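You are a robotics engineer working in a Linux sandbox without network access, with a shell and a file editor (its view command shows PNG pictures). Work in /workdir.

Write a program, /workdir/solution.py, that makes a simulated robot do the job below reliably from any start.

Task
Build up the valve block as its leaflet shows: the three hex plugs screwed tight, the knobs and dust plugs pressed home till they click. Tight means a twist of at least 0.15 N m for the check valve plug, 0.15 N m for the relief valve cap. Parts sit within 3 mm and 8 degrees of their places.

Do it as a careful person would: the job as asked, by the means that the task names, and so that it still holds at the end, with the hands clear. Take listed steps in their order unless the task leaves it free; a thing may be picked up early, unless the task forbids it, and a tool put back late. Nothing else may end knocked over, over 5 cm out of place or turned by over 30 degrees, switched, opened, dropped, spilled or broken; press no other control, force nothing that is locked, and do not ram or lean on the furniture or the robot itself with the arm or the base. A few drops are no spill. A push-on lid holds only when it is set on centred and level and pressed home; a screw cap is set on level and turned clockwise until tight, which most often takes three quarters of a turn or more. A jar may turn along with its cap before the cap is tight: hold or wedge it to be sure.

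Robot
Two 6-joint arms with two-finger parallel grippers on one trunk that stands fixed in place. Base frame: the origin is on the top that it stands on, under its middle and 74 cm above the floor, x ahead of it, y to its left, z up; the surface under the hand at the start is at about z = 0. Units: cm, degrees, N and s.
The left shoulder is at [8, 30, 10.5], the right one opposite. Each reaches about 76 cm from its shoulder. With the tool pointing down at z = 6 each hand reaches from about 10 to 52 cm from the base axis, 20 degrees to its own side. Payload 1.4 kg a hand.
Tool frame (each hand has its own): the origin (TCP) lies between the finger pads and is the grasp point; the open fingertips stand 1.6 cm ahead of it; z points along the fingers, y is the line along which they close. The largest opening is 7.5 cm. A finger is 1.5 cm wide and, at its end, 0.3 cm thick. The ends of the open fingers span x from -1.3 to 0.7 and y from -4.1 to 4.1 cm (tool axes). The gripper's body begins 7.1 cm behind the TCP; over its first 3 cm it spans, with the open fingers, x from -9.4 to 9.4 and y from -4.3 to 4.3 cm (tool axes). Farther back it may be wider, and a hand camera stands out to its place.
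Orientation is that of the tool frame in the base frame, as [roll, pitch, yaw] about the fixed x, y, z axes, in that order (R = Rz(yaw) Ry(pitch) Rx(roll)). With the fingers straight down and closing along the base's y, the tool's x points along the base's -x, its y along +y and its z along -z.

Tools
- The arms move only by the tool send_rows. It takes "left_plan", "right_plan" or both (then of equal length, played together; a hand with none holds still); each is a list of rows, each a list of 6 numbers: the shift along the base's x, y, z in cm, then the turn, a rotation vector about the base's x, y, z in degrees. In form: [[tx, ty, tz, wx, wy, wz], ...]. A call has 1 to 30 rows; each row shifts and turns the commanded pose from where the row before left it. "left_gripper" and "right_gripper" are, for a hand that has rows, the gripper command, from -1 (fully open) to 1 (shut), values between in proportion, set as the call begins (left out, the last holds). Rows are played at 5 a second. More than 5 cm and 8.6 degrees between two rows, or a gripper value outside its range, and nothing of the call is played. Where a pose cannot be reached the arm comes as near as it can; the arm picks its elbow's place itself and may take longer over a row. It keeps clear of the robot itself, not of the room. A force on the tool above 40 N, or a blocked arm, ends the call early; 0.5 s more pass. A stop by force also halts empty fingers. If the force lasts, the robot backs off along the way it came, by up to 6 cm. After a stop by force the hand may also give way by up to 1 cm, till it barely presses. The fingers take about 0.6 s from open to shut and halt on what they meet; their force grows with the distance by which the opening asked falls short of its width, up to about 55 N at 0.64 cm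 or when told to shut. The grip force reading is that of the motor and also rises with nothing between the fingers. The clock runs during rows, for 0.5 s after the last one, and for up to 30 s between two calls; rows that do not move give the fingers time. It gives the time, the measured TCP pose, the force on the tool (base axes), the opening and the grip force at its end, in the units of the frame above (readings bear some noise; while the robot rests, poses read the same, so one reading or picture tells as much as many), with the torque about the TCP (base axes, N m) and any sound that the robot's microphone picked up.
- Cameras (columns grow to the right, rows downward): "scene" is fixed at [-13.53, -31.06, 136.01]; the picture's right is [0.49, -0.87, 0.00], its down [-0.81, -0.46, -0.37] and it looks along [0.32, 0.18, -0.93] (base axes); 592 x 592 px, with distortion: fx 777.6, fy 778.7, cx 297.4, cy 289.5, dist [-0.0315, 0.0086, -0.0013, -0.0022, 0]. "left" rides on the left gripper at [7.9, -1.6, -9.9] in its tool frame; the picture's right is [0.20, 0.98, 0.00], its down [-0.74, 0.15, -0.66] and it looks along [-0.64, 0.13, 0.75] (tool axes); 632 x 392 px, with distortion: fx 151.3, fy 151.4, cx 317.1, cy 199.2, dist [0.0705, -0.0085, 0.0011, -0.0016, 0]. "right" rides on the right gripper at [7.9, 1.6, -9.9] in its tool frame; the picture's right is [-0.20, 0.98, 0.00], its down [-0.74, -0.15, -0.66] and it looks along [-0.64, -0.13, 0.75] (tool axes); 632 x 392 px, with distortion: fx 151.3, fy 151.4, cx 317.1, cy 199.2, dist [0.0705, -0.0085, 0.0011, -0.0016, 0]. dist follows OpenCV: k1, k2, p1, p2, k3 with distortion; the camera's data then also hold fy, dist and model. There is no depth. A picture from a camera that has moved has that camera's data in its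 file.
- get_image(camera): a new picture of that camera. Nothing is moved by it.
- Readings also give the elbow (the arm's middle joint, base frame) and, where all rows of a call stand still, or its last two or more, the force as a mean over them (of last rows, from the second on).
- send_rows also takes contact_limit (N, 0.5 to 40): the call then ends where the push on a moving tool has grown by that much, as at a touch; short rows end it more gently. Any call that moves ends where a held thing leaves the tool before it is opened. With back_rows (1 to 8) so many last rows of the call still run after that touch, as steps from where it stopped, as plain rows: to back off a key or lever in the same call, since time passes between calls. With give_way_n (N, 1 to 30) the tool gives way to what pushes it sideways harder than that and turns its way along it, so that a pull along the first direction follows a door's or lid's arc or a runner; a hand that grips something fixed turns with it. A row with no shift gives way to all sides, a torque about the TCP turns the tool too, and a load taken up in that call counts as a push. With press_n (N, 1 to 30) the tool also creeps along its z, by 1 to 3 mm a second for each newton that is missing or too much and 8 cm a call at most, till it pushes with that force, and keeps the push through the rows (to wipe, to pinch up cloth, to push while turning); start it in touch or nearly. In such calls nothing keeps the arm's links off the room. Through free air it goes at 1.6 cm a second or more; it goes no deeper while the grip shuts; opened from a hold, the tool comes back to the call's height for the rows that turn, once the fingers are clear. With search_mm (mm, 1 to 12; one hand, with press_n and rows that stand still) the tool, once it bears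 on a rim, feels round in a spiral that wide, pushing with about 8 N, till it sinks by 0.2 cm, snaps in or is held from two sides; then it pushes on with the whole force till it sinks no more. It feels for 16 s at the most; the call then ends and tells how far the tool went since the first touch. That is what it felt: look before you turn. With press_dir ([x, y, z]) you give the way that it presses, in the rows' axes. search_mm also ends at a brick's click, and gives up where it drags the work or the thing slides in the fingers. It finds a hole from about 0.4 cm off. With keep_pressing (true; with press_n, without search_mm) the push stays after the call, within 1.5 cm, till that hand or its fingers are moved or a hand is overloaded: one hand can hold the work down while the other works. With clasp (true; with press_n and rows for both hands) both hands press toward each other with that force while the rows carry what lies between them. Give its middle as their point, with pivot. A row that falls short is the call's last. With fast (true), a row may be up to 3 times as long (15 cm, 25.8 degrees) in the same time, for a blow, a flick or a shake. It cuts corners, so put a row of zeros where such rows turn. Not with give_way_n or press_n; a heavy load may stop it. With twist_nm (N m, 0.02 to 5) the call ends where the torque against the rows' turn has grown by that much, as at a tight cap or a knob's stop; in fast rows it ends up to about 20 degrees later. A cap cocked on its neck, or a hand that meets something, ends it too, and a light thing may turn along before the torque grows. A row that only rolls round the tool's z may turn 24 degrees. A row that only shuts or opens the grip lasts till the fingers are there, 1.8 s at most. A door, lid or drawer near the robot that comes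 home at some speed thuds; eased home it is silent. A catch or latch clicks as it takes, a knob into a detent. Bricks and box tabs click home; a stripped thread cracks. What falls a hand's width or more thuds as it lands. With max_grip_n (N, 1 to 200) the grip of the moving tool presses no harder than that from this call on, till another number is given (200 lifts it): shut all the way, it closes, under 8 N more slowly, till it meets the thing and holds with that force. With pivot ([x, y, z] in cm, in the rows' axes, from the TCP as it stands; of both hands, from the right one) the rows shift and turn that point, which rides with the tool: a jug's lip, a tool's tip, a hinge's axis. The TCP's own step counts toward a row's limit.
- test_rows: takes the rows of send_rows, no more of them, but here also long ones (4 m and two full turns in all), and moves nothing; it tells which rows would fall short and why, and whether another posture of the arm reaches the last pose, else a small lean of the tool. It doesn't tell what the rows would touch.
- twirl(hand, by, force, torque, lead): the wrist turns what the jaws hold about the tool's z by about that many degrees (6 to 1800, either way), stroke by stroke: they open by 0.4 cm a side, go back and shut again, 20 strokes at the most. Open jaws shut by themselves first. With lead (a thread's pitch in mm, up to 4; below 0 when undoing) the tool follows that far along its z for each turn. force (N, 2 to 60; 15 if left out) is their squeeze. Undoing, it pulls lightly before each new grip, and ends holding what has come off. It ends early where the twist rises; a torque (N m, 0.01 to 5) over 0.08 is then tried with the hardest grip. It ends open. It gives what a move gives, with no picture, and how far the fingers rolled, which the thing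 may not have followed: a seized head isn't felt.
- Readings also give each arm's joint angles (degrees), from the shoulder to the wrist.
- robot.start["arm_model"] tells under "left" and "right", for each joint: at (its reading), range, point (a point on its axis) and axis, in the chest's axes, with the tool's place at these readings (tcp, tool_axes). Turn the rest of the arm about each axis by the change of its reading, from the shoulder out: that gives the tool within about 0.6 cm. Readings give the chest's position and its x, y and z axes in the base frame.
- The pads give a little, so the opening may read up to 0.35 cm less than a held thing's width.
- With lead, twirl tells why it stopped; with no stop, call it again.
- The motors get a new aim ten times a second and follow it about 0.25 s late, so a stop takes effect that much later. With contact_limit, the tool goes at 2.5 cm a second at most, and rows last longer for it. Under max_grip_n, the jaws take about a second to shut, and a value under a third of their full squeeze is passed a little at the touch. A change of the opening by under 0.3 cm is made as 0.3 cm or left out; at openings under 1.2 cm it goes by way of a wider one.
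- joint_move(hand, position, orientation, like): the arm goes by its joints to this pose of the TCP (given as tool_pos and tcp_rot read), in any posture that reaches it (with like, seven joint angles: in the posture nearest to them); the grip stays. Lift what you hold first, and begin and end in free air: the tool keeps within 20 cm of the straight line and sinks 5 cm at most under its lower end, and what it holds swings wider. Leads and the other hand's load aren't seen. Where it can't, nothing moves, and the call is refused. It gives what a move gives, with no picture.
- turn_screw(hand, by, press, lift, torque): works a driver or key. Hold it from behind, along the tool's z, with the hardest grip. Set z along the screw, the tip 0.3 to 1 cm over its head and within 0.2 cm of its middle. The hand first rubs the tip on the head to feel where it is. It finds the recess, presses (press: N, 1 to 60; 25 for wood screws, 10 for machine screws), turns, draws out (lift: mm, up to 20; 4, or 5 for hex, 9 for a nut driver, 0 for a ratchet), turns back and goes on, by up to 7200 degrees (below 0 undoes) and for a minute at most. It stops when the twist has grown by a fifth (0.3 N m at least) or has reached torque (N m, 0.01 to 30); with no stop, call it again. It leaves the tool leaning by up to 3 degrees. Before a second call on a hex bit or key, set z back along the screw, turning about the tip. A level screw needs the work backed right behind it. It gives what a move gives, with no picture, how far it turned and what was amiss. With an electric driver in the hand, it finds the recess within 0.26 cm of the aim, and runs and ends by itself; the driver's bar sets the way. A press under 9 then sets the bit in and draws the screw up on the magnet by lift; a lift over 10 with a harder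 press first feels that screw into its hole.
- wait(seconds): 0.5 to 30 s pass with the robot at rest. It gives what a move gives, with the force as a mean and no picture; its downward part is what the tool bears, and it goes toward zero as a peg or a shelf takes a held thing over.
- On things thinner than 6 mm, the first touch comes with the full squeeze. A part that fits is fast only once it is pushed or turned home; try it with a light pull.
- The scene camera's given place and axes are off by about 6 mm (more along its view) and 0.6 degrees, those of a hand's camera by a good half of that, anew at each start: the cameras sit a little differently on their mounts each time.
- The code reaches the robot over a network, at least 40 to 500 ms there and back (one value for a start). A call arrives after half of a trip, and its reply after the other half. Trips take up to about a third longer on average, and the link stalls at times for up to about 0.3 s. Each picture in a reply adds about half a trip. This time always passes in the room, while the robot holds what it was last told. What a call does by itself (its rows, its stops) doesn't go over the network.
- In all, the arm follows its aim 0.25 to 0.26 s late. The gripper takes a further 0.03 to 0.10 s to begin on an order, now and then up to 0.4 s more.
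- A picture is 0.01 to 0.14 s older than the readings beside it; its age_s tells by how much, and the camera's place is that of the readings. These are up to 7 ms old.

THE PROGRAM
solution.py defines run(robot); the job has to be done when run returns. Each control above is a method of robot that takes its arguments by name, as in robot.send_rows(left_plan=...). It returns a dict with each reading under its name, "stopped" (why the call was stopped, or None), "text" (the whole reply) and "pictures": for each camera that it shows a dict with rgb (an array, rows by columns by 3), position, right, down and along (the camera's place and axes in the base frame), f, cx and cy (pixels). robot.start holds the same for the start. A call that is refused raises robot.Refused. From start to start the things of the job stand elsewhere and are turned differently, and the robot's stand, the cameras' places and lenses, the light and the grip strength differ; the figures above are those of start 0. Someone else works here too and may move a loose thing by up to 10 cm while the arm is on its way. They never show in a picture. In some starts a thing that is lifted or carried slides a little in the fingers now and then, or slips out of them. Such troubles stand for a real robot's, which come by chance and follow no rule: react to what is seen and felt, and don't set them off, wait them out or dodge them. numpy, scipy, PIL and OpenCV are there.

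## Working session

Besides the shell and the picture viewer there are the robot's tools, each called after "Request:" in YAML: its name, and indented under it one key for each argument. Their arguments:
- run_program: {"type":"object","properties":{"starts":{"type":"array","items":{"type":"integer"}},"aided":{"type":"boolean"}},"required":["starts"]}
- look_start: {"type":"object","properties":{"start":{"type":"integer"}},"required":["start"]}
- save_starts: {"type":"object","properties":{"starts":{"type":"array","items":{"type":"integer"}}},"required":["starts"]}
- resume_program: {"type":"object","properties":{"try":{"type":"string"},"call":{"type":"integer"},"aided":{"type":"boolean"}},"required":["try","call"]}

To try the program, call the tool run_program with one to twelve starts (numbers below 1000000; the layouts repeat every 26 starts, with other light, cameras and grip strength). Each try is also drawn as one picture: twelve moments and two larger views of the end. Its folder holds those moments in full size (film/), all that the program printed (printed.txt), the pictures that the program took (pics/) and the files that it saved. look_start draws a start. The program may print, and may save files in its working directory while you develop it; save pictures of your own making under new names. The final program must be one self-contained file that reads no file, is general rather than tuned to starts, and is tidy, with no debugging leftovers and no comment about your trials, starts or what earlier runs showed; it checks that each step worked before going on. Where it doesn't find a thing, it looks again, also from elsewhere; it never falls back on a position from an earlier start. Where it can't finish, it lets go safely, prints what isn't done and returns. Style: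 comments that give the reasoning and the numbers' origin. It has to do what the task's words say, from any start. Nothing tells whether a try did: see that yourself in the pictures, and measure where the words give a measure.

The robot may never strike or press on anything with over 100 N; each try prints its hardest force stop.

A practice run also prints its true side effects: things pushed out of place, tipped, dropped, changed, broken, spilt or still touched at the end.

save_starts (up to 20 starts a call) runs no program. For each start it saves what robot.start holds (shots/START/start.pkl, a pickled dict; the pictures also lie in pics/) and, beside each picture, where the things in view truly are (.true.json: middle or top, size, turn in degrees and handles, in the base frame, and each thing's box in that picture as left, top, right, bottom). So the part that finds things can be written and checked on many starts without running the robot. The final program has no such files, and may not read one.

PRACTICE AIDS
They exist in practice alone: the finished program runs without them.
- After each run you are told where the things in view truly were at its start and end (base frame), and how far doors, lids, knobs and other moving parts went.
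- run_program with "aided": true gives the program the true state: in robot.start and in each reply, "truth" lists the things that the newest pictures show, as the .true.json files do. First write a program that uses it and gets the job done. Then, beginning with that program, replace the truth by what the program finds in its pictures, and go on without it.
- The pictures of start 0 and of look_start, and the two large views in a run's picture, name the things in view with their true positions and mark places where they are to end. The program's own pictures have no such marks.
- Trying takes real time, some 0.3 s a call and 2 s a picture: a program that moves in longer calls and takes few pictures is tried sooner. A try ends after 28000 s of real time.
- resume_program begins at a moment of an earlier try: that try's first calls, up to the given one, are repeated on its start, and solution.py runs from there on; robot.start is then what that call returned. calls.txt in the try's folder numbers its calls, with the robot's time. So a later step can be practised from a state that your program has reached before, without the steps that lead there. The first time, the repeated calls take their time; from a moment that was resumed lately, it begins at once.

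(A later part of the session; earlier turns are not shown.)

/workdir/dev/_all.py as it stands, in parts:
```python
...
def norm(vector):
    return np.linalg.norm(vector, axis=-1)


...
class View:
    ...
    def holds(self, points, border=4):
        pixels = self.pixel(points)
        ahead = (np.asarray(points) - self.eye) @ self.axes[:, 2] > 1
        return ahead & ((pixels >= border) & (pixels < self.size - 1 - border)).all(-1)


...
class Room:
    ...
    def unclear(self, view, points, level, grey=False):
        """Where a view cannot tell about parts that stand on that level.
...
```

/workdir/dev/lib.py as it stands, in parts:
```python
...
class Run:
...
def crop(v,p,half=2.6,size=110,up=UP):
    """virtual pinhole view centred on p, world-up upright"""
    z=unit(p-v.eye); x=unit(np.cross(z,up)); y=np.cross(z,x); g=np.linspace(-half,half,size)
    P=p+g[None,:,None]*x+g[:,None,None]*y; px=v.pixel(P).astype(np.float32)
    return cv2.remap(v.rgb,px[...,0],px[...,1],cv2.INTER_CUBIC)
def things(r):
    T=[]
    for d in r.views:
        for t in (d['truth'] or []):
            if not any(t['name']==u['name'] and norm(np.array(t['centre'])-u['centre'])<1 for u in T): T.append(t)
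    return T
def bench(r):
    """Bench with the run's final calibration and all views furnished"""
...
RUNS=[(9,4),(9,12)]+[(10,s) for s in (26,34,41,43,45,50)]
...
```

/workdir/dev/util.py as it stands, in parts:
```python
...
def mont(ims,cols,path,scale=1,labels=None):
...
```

View /workdir/start0/pics/000_scene.png

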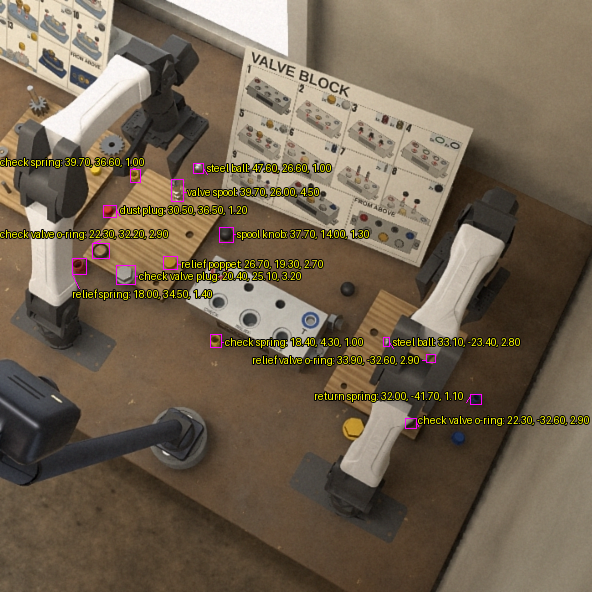

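```bash
cd /workdir/dev && time python p2.py; cat util.py fake.py; cat ../runs/026_start3/notes.txt | tail -30
```

```text
(9, 4) [([4.8, 26.2], -0.1), ([4.9, -26.2], -0.4), ([6.8, 52.7], 0.4), ([32.0, 1.6], -7.0)]
   time 2.1 17.3 19
      check valve o-ring 0 | check valve o-ring 0 [0.06 0.12 0.  ] 0.36 0.55 3
      relief valve o-ring 0 | relief valve o-ring 0 [0.47 0.2  0.  ] 0.74 1.3 3
  extra relief valve cap 0 [ 37.76 -39.3    1.35] 0.95 5.84 3
  extra check valve plug 0 [ 41.82 -62.43   3.15] 0.65 3.79 3
      check valve plug 0 | check valve plug 0 [ 0.03  0.65 -0.05] 0.63 3.54 3
  extra spool knob 52 [ 17.86 -70.     1.35] 0.81 2.44 3
  extra blue dust plug 0 [ 40.71 -30.7    1.15] 0.85 1.87 3
      red dust plug 0 | dust plug 0 [ 0.18  0.44 -0.05] 0.82 1.79 3
  BAD valve spool 90 | steel ball 0 [-0.83 -0.92 -0.22] 0.38 3.02 3
  BAD relief poppet 90 | check spring 0 [0.19 0.3  0.15] 0.72 1.42 3
  extra valve spool 90 [20.75 48.46  0.78] 0.31 2.41 1
  BAD relief poppet 90 | check spring 0 [0.16 0.33 0.15] 0.6 1.2 3
      return spring 0 | return spring 0 [ 0.44  0.2  -0.  ] 0.57 0.78 3
  extra valve spool 90 [46.6  -1.66  0.78] 0.25 1.75 3
      return spring 0 | return spring 0 [ 0.18  0.09 -0.  ] 0.34 0.31 3
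  MISSED valve spool [39.7, -4.0, 4.5]
  MISSED check valve o-ring [22.3, -62.6, 2.9]
  MISSED valve spool [39.7, -56.4, 4.5]
(9, 12) [([5.5, 25.6], -2.2), ([5.4, -27.7], 2.0), ([7.6, 52.4], 0.2), ([31.8, -7.2], -6.0)]
   time 1.5 9.6 16
      valve spool 0 | valve spool 0 [ 0.21  0.12 -0.05] 0.34 1.57 3
  extra relief valve cap 0 [ 25.18 -51.6    1.35] 0.8 4.64 3
  BAD relief poppet 90 | check spring 0 [0.23 0.06 0.15] 0.76 1.4 3
      steel ball 0 | steel ball 0 [ 0.22  0.38 -0.05] 0.4 0.77 3
  extra steel ball 0 [45.67 13.53  0.95] 0.28 0.54 2
      return spring 0 | return spring 0 [-0.04  0.12 -0.  ] 0.34 0.4 3
  MISSED return spring [39.9, 19.9, 2.9]
  MISSED valve spool [40.2, 15.2, 4.5]
  MISSED check valve o-ring [23.2, -44.3, 2.9]
  MISSED check valve plug [41.9, 28.1, 1.7]
  MISSED check valve o-ring [23.1, 22.2, 2.9]
(10, 26) [([4.9, 26.1], -0.1), ([4.7, -26.2], 0.1), ([7.3, 52.5], 0.0), ([31.6, 0.9], 5.0)]
   time 1.4 8.9 18
      valve spool 0 | valve spool 0 [ 0.43  0.33 -0.05] 0.28 1.3 3
      check valve o-ring 0 | check valve o-ring 0 [0.24 0.15 0.  ] 0.22 0.35 3
      valve spool 0 | valve spool 0 [ 0.23  0.23 -0.05] 0.35 1.79 3
  extra relief valve cap 0 [ 16.68 -25.56   1.35] 0.94 5.7 3
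  BAD spool knob 180 | spool knob 0 [ 0.09  0.19 -0.05] 0.85 2.49 3
  BAD relief poppet 50 | relief poppet 0 [0.38 0.36 0.17] 0.73 1.66 3
  BAD relief poppet 90 | check spring 0 [0.17 0.32 0.15] 0.68 1.33 3
      check valve plug 109 | check valve plug 109 [0.26 0.3  0.11] 0.44 2.01 3
      steel ball 0 | steel ball 0 [ 0.62  0.16 -0.05] 0.56 1.07 3
  BAD relief poppet 90 | check spring 0 [ 0.27 -0.23  0.15] 0.54 1.07 3
      steel ball 0 | steel ball 0 [ 0.09  0.38 -0.05] 0.43 0.82 3
  MISSED return spring [32.5, 8.5, 1.1]
  MISSED check valve o-ring [22.3, -32.6, 2.9]
(10, 34) [([4.8, 26.2], -0.3), ([4.9, -25.4], -0.7), ([7.3, 52.7], 0.0), ([31.5, -2.3], 0.0)]
   time 1.4 9.3 19
      valve spool 0 | valve spool 0 [ 0.31  0.2  -0.05] 0.22 1.2 3
      check valve o-ring 0 | check valve o-ring 0 [0.13 0.25 0.  ] 0.29 0.44 3
      valve spool 0 | valve spool 0 [ 0.13  0.14 -0.05] 0.22 1.25 3
  extra check valve plug 0 [18.04 -8.36  1.35] 0.97 5.82 3
  extra relief valve cap 0 [ 33.28 -50.66   1.35] 0.96 5.7 3
  extra valve spool 90 [19.85 -7.31  0.78] 0.48 3.91 3
  BAD spool knob 52 | spool knob 0 [-0.04  0.11  0.05] 0.74 2.21 3
  extra spool knob 180 [ 49.13 -44.23   1.25] 0.73 2.18 3
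      relief spring 90 | relief spring 90 [0.24 0.48 0.1 ] 0.71 2.23 3
  BAD relief poppet 90 | check spring 0 [0.14 0.42 0.15] 0.75 1.46 3
  BAD relief poppet 90 | check spring 0 [0.13 0.13 0.15] 0.64 1.32 3
  extra blue dust plug 105 [ 22.09 -23.76   1.12] 0.64 1.25 3
      steel ball 0 | steel ball 0 [ 0.46  0.46 -0.05] 0.64 1.22 3
      return spring 0 | return spring 0 [0.11 0.28 0.  ] 0.31 0.45 3
  MISSED check valve o-ring [22.5, -41.7, 2.9]
  MISSED return spring [23.1, -33.1, 2.9]
(10, 41) [([4.9, 26.1], -0.1), ([4.7, -26.2], 0.6), ([7.8, 52.6], -0.1), ([32.9, -5.0], -3.0)]
   time 1.6 10.0 19
      valve spool 0 | valve spool 0 [ 0.61  0.29 -0.05] 0.28 1.63 3
      check valve o-ring 0 | check valve o-ring 0 [0.43 0.16 0.  ] 0.5 0.76 3
      valve spool 0 | valve spool 0 [ 0.43  0.23 -0.05] 0.23 1.27 3
  extra relief valve cap 0 [ 14.86 -33.5    1.35] 0.92 5.53 3
  BAD spool knob 52 | spool knob 0 [0.63 0.25 0.05] 0.87 2.61 3
  extra blue dust plug 0 [ 13.8  -45.74   1.15] 0.86 1.84 3
  BAD spool knob 52 | spool knob 0 [0.18 0.19 0.05] 0.64 1.92 3
      relief poppet 50 | relief poppet 46 [0.37 0.49 0.07] 0.68 1.58 3
  BAD relief poppet 90 | check spring 0 [-0.06  0.21  0.15] 0.67 1.31 3
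  BAD relief poppet 90 | check spring 0 [ 0.36 -0.08  0.15] 0.67 1.27 3
      steel ball 0 | steel ball 0 [ 0.45  0.71 -0.05] 0.55 1.06 3
      return spring 0 | return spring 0 [ 0.65  0.13 -0.  ] 0.27 0.38 3
  MISSED check valve o-ring [22.3, -42.6, 2.9]
(10, 43) [([3.7, 28.4], -7.2), ([4.4, -26.2], -0.1), ([7.3, 52.6], -0.5), ([31.4, 6.9], -5.0)]
   time 1.6 9.5 18
      valve spool 0 | valve spool 0 [ 0.19  0.12 -0.05] 0.44 2.08 3
      valve spool 0 | valve spool 0 [-0.06  0.25 -0.05] 0.38 1.73 3
      check valve o-ring 0 | check valve o-ring 0 [-0.05  0.21  0.  ] 0.34 0.51 3
  extra relief valve cap 0 [39.55  0.83  1.35] 0.79 4.76 3
  extra check valve plug 0 [ 21.82 -40.05   1.35] 0.78 4.53 3
  BAD spool knob 52 | spool knob 0 [0.2  0.17 0.05] 0.9 2.7 3
  extra spool knob 180 [ 15.96 -23.78   1.25] 0.85 2.51 3
  BAD red dust plug 180 | dust plug 0 [ 0.32  0.16 -0.05] 0.92 1.96 3
  extra blue dust plug 0 [17.67 -1.03  1.15] 0.84 1.82 3
  BAD relief poppet 90 | check spring 0 [0.23 0.24 0.15] 0.75 1.51 3
  BAD relief poppet 90 | check spring 0 [-0.2   0.18  0.15] 0.67 1.36 3
      return spring 0 | return spring 0 [-0.18  0.29  0.  ] 0.36 0.24 3
  MISSED return spring [33.7, 27.2, 2.9]
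  MISSED steel ball [45.6, -12.6, 1.0]
(10, 45) [([-0.9, 27.7], 1.1), ([4.8, -26.3], -0.3), ([7.2, 52.5], -0.1), ([31.1, -2.6], 3.0)]
   time 1.3 8.0 20
      valve spool 0 | valve spool 0 [ 0.47  0.42 -0.05] 0.35 1.69 3
      check valve o-ring 0 | check valve o-ring 0 [-0.16  0.12 -0.  ] 0.28 0.43 3
      valve spool 0 | valve spool 0 [ 0.27  0.32 -0.05] 0.3 1.33 3
      check valve o-ring 0 | check valve o-ring 0 [ 0.06  0.15 -0.  ] 0.21 0.32 3
  extra relief valve cap 0 [ 27.44 -40.02   1.35] 0.94 5.62 3
  BAD check valve plug 0 | check valve plug 15 [ 0.34  0.31 -0.15] 0.58 3.37 3
  BAD relief poppet 50 | relief poppet 0 [0.22 0.24 0.17] 0.77 1.72 3
  extra blue dust plug 0 [ 34.97 -43.44   1.15] 0.74 1.68 3
  BAD relief poppet 90 | check spring 0 [0.41 0.21 0.15] 0.76 1.4 3
  extra spool knob 52 [ 17.98 -25.33   1.35] 0.49 1.47 3
(10, 50) [([5.1, 26.1], -1.4), ([4.6, -26.3], 0.2), ([7.4, 52.6], -0.2), ([32.3, 1.8], 5.0)]
   time 1.2 7.3 19
      valve spool 0 | valve spool 0 [ 0.59  0.35 -0.05] 0.38 1.95 3
      check valve o-ring 0 | check valve o-ring 0 [0.39 0.19 0.  ] 0.42 0.62 3
      valve spool 0 | valve spool 0 [-0.1   0.11 -0.05] 0.33 1.64 3
  BAD spool knob 180 | spool knob 0 [ 0.4   0.24 -0.05] 0.82 2.43 3
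      red dust plug 0 | dust plug 0 [-0.05  0.45 -0.05] 0.94 2.07 3
  BAD spool knob 180 | spool knob 0 [-0.28  0.04 -0.05] 0.75 2.21 3
  BAD red dust plug 105 | relief spring 90 [0.31 0.29 0.12] 0.79 1.74 3
  BAD relief poppet 90 | check spring 0 [0.27 0.21 0.15] 0.81 1.49 3
  BAD relief poppet 90 | check spring 0 [-0.35  0.13  0.15] 0.69 1.31 3
      steel ball 0 | steel ball 0 [ 0.24  0.28 -0.05] 0.38 0.73 3
  extra spool knob 52 [ 31.54 -13.51   1.35] 0.27 0.82 1
  MISSED return spring [40.4, -6.0, 1.1]
  MISSED check valve o-ring [22.3, -37.6, 2.9]
import cv2,numpy as np,pickle
def mont(ims,cols,path,scale=1,labels=None):
    out=[]
    for i,im in enumerate(ims):
        im=np.ascontiguousarray(im[:,:,::-1]) if im.ndim==3 else cv2.cvtColor(im,cv2.COLOR_GRAY2BGR)
        if scale!=1: im=cv2.resize(im,None,fx=scale,fy=scale,interpolation=cv2.INTER_CUBIC if scale>1 else cv2.INTER_AREA)
        if labels is not None: cv2.putText(im,str(labels[i]),(3,13),0,0.45,(0,255,255),1)
        out.append(im)
    H=max(o.shape[0] for o in out);W=max(o.shape[1] for o in out)
    out=[cv2.copyMakeBorder(o,0,H-o.shape[0],0,W-o.shape[1],0) for o in out]
    while len(out)%cols: out.append(out[0]*0)
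    cv2.imwrite(path,np.vstack([np.hstack(out[i:i+cols]) for i in range(0,len(out),cols)]))
def pics(run):
    L=pickle.load(open(f'/workdir/runs/{run}/log.pkl','rb'))
    return [(e[1],e[2],e[3],e[4]['pictures'][e[1]],e[4].get('truth')) for e in L if e[0]=='pic']
# kinematic fake robot for catching code errors offline (pictures are start pictures)
from lib import *
class Fake:
    class Refused(Exception): pass
    def __init__(s,n):
        s.start=start(n); s.arms={h:Arm(s,h) for h in('left','right')}; s.r={k:v for k,v in s.start.items() if k!='pictures'}; s.n=0
    def send_rows(s,**k):
        s.n+=1
        for h,a in s.arms.items():
            if h+'_plan' not in k: continue
            p,R=a.pose(); q=a.motors
            for row in k[h+'_plan']:
                assert norm(np.array(row[:3]))<=5 and norm(np.array(row[3:]))<=8.6
                p=p+row[:3]; R=turn(row[3:])@R; q,ok=a.solve(p,R,q,margin=0)
            a.motors=q; p,R=a.pose()
            s.r.update({h+'_tool_pos':p,h+'_tcp_rot':Rotation.from_matrix(R).as_euler('xyz',degrees=True),h+'_joint angles':np.insert(q,2,0)})
            if h+'_gripper' in k: s.r[h+'_width']=3.75*(1-k[h+'_gripper'])
        s.r.update(stopped=None,text=''); return dict(s.r)
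    def get_image(s,camera):
        p=dict(s.start['pictures'][camera]); a=s.arms[camera]; e,A=a.camera(a.motors); p.update(position=e,right=A[:,0],down=A[:,1],along=A[:,2])
        return {'pictures':{camera:p}}
[63 p2 959s] take blue dust plug right [ 0.  0. -1.] [ 0.07 -0.08 -0.21] True [0.06 0.03 0.01]
[64 p2 961s]   width 2.22 37.3 [-0.04 -0.05  1.74]
[66 p3 963s]   in hand truth [-0.08  0.05  1.78] 1 2.22 pic 3 None 37.1
[70 p4 970s]   hover 203 err [0.13 0.04 0.01] True 1 [-0.02 -0.03 -0.18] truth-belief (array([-0.2 ,  0.  ,  0.28]), 1) pic 4
[71 p4 972s]    press 0.5 [ 0.05  0.08 -1.21] [1.3, 0.7, 7.1] 2.22 (None, [])
[72 p4 973s]    press 1 [ 0.05  0.08 -1.23] [1.3, 2.2, 8.5] 2.22 (None, [])
[73 p4 975s]    press 1.5 [ 0.1   0.13 -1.35] [2.1, 1.5, 12.5] 2.22 (None, [])
[74 p4 977s]    press 2 [ 0.11  0.14 -1.39] [1.9, 1.4, 16.0] 2.22 (None, [])
[75 p4 979s]    press 3 [ 0.13  0.15 -1.47] [1.8, 0.3, 21.0] 2.22 (None, [])
[76 p4 981s]    press 4 [ 0.1   0.13 -1.55] [2.3, 0.6, 25.9] 2.22 (None, ['heard: snap'])
[77 p5 981s] {'name': 'dust plug', 'centre': [28.7, -9.7, 6.7], 'size': [2.4, 2.3, 2.3], 'yaw': -142.0, 'tilt': 2, 'foot_top_z': [5.5, 7.9]} {'name': 'valve spool', 'centre': [28.7, -3.5, 6.7], 'size': [1.6, 1.6, 7.7], 'yaw': -53.0, 'tilt': 0, 'foot_top_z': [2.8, 10.5]}
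[81 p6 986s]   truth after (array([ 2.63, -9.44,  0.2 ]), 0) pic 6
[81 p6 986s] SNAP 563 dust
[86 p7 996s] take spool knob left [ 0.  0. -1.] [ 0.05  0.05 -0.06] True [ 0.05  0.05 -0.06]
[87 p7 999s]   width 2.66 32.8 [-0.04  0.05  1.31]
[89 p8 1000s]   in hand truth [-0.05 -0.04  1.3 ] 1 2.66 pic 8 None 32.8
[90 p8 1004s] Traceback (most recent call last):
  File "solution.py", line 1664, in run
    try: _main(r)
         ~~~~~^^^
  File "solution.py", line 1789, in _main
    arm=take(b,part,tg,40); p,A=hover(b,arm,tg,1.5); save(b,'knob over'); press(arm,p+.5*UP,A,bore); let_go(b,arm); keepp.append(sp); save(b,'knob')
                                ~~~~~^^^^^^^^^^^^^^
  File "solution.py", line 1742, in hover
    arm.slide(p+(up+0.5)*UP,A,speed=6,rest=3); v=b.snap(arm); f,n,sh=b.block.fit(v,v.hidden); spot=arm.load.at(0)
    ~~~~~~~~~^^^^^^^^^^^^^^^^^^^^^^^^^^^^^^^^
  File "solution.py", line 411, in slide
    raise Trouble("the pose is out of reach")
<run_path>.Trouble: the pose is out of reach

real	1m35.533s
user	1m34.846s
sys	0m0.948s
```

```bash
cd /workdir/dev
cat > a.py <<'E'
from lib import *
import sys
names=sys.argv[1].split(',')
ims=[];lab=[]
for rn in RUNS+[(11,3),(11,0)]:
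    r=Run(rn); b=bench(r); b.room.surveyed=True; V=[v for v in b.views if v.opening>7]
    for t in things(r):
        if not any(n in t['name'] for n in names): continue
        c=np.array(t['centre'])
        W=sorted([v for v in V if v.holds(c,6) and not b.room.unclear(v,c[None],0)[0]],key=lambda v:norm(v.eye-c))
        for v in W[:2]:
            ims.append(crop(v,c,2.2,100)); lab.append(f"{t['name'].split()[0][:3]}{t['name'].split()[-1][:2]} {t['tilt']} {norm(v.eye-c):.0f}")
mont(ims[:112],14,'../v/a.png',1,lab)
E
python a.py "check spring,poppet,relief spring,dust"
```

```text
(no output)
```

View /workdir/v/a.png

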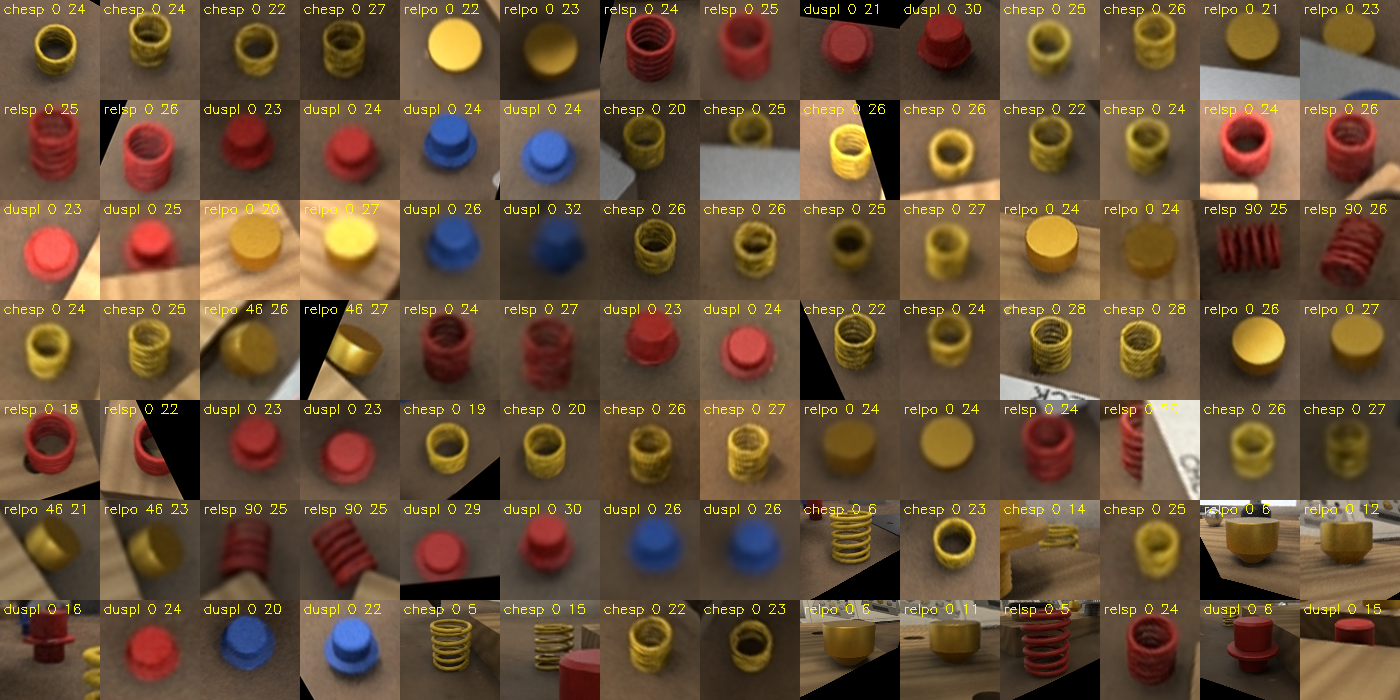

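```bash
cd /workdir/dev && python a.py "ball,knob,check valve plug,return" && cp ../v/a.png ../v/b.png && python a.py "o-ring,valve spool,cap"
```

```text
(no output)
```

View /workdir/v/b.png

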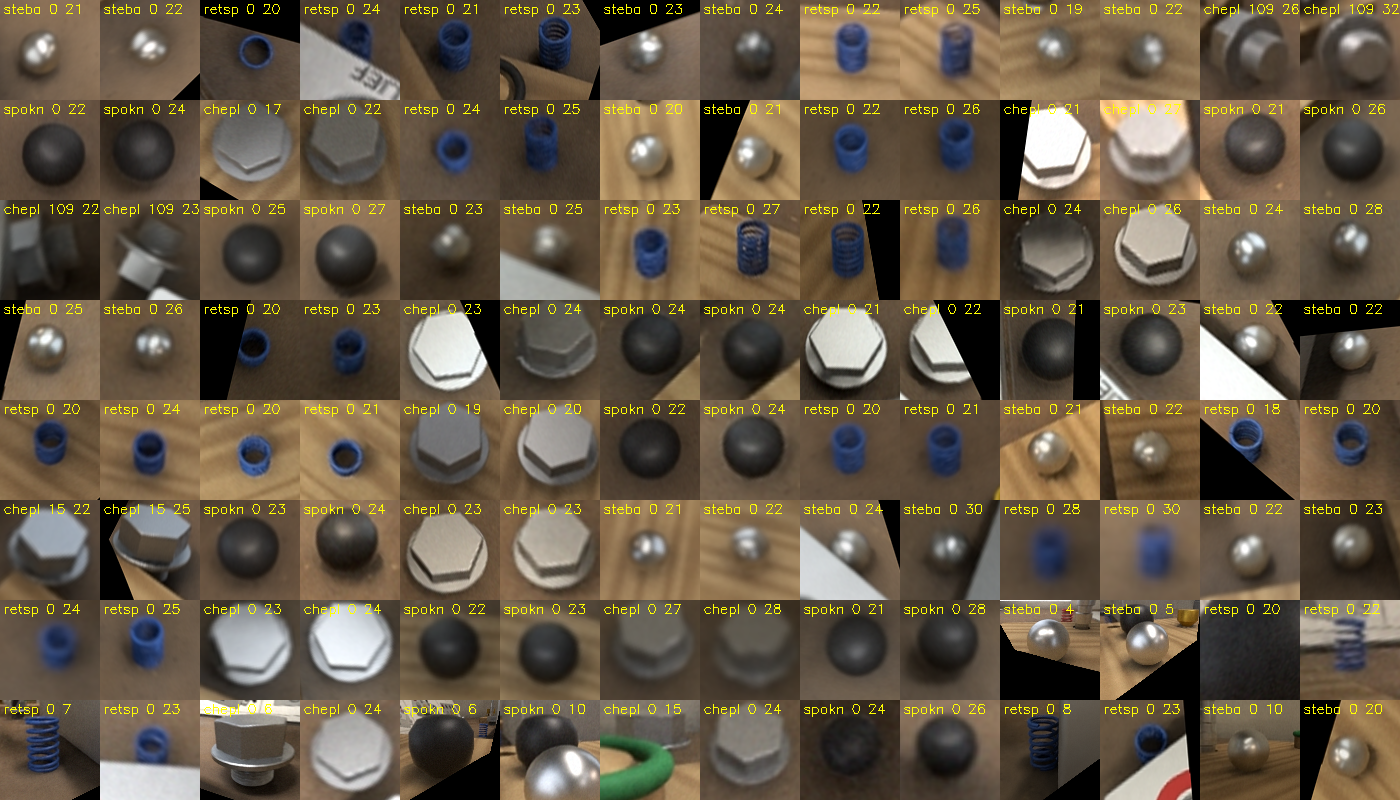

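View /workdir/v/a.png

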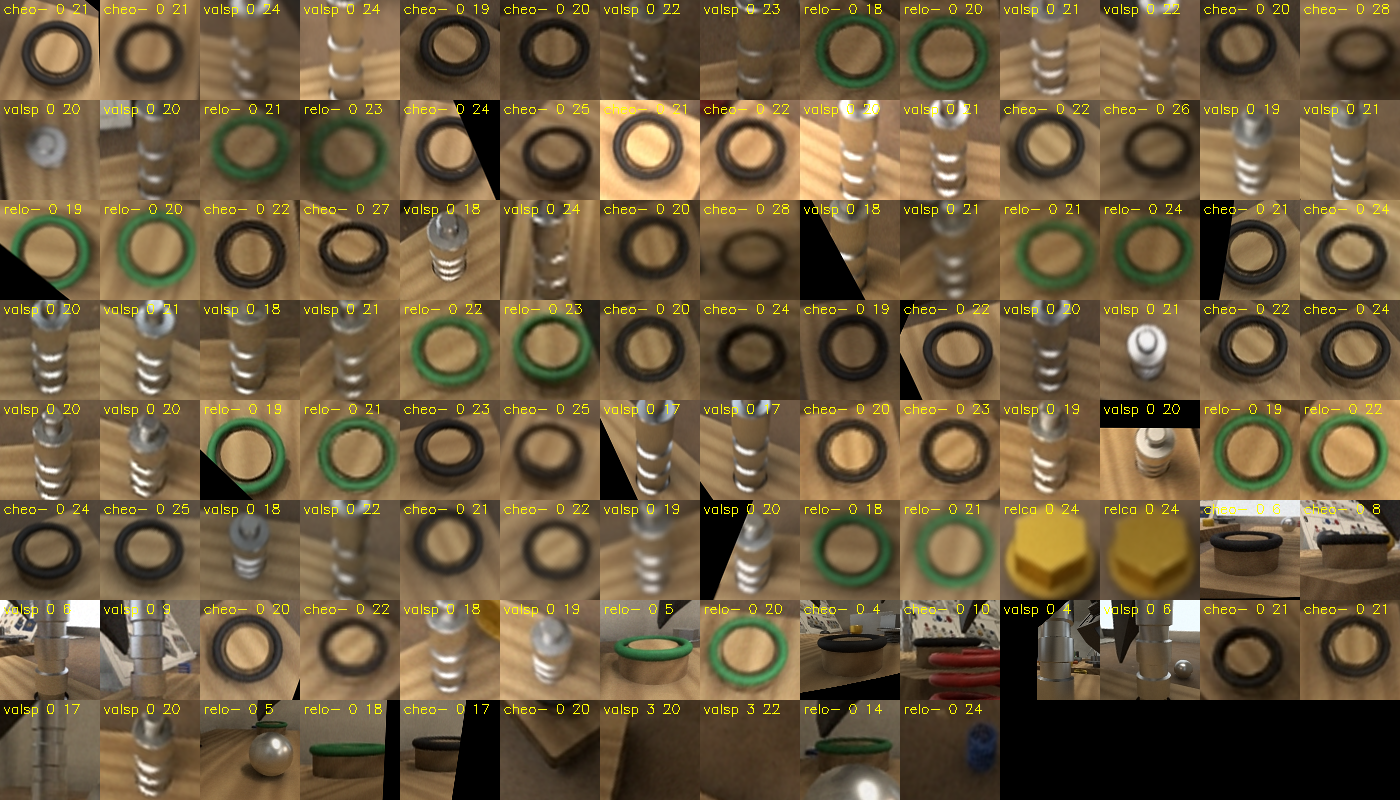

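```bash
cd /workdir/runs && for d in 010_* 011_* 016_start3; do echo $d $(stat -c %y $d/pics/$(ls $d/pics | head -1) | cut -c12-19) $(stat -c %y $d/printed.txt | cut -c12-19) $(tail -1 $d/printed.txt | cut -c1-100); done; ls 016_start3; tail -5 016_start3/calls.txt; df -h /workdir | tail -1; free -g; du -sh .; cd ../dev; python - <<'E'
from lib import *
import json,collections
for rn in [(10,26)]:
    r=Run(rn); print(r.log[5][2].keys()); print(r.log[5][2]['text']); print(r.log[-1][2].keys()); print(r.log[-1][2]['text'][:600])
E
```

```text
010_start26 00:00:00 14:42:08 calls 60 pics 27 cpu 4
010_start27 00:00:00 14:40:47 calls 0 pics 0 cpu 0
010_start31 00:00:00 14:40:47 calls 0 pics 0 cpu 0
010_start34 00:00:00 14:41:50 calls 59 pics 26 cpu 4
010_start41 00:00:00 14:42:07 calls 64 pics 29 cpu 3
010_start43 00:00:00 14:41:54 calls 63 pics 29 cpu 4
010_start45 00:00:00 14:41:50 calls 61 pics 28 cpu 4
010_start50 00:00:00 14:42:04 calls 60 pics 27 cpu 3
011_start0 00:00:00 17:25:19 calls 87 pics 40 cpu 27
011_start3 00:00:00 17:25:12 calls 88 pics 38 cpu 24
016_start3 00:00:00 18:02:20 calls 99 pics 22 cpu 7
calls.txt
film
film.png
log.pkl
notes.txt
pics
printed.txt
snap_230.pkl
snap_248.pkl
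snap_269.pkl
snap_290.pkl
solution.py
286 490.2 s send_rows
287 490.3 s get_image
288 492.0 s send_rows
289 494.4 s send_rows
290 494.5 s get_image
/dev/vda        252G  2.8G   79G   4% /
               total        used        free      shared  buff/cache   available
Mem:               3           0           3           0           0           3
Swap:              0           0           0
1.3G	.
dict_keys(['stopped', 'text', 'taken', 'truth', 'pictures'])
taken
dict_keys(['stopped', 'text', 'taken', 'truth', 'pictures'])
taken
```

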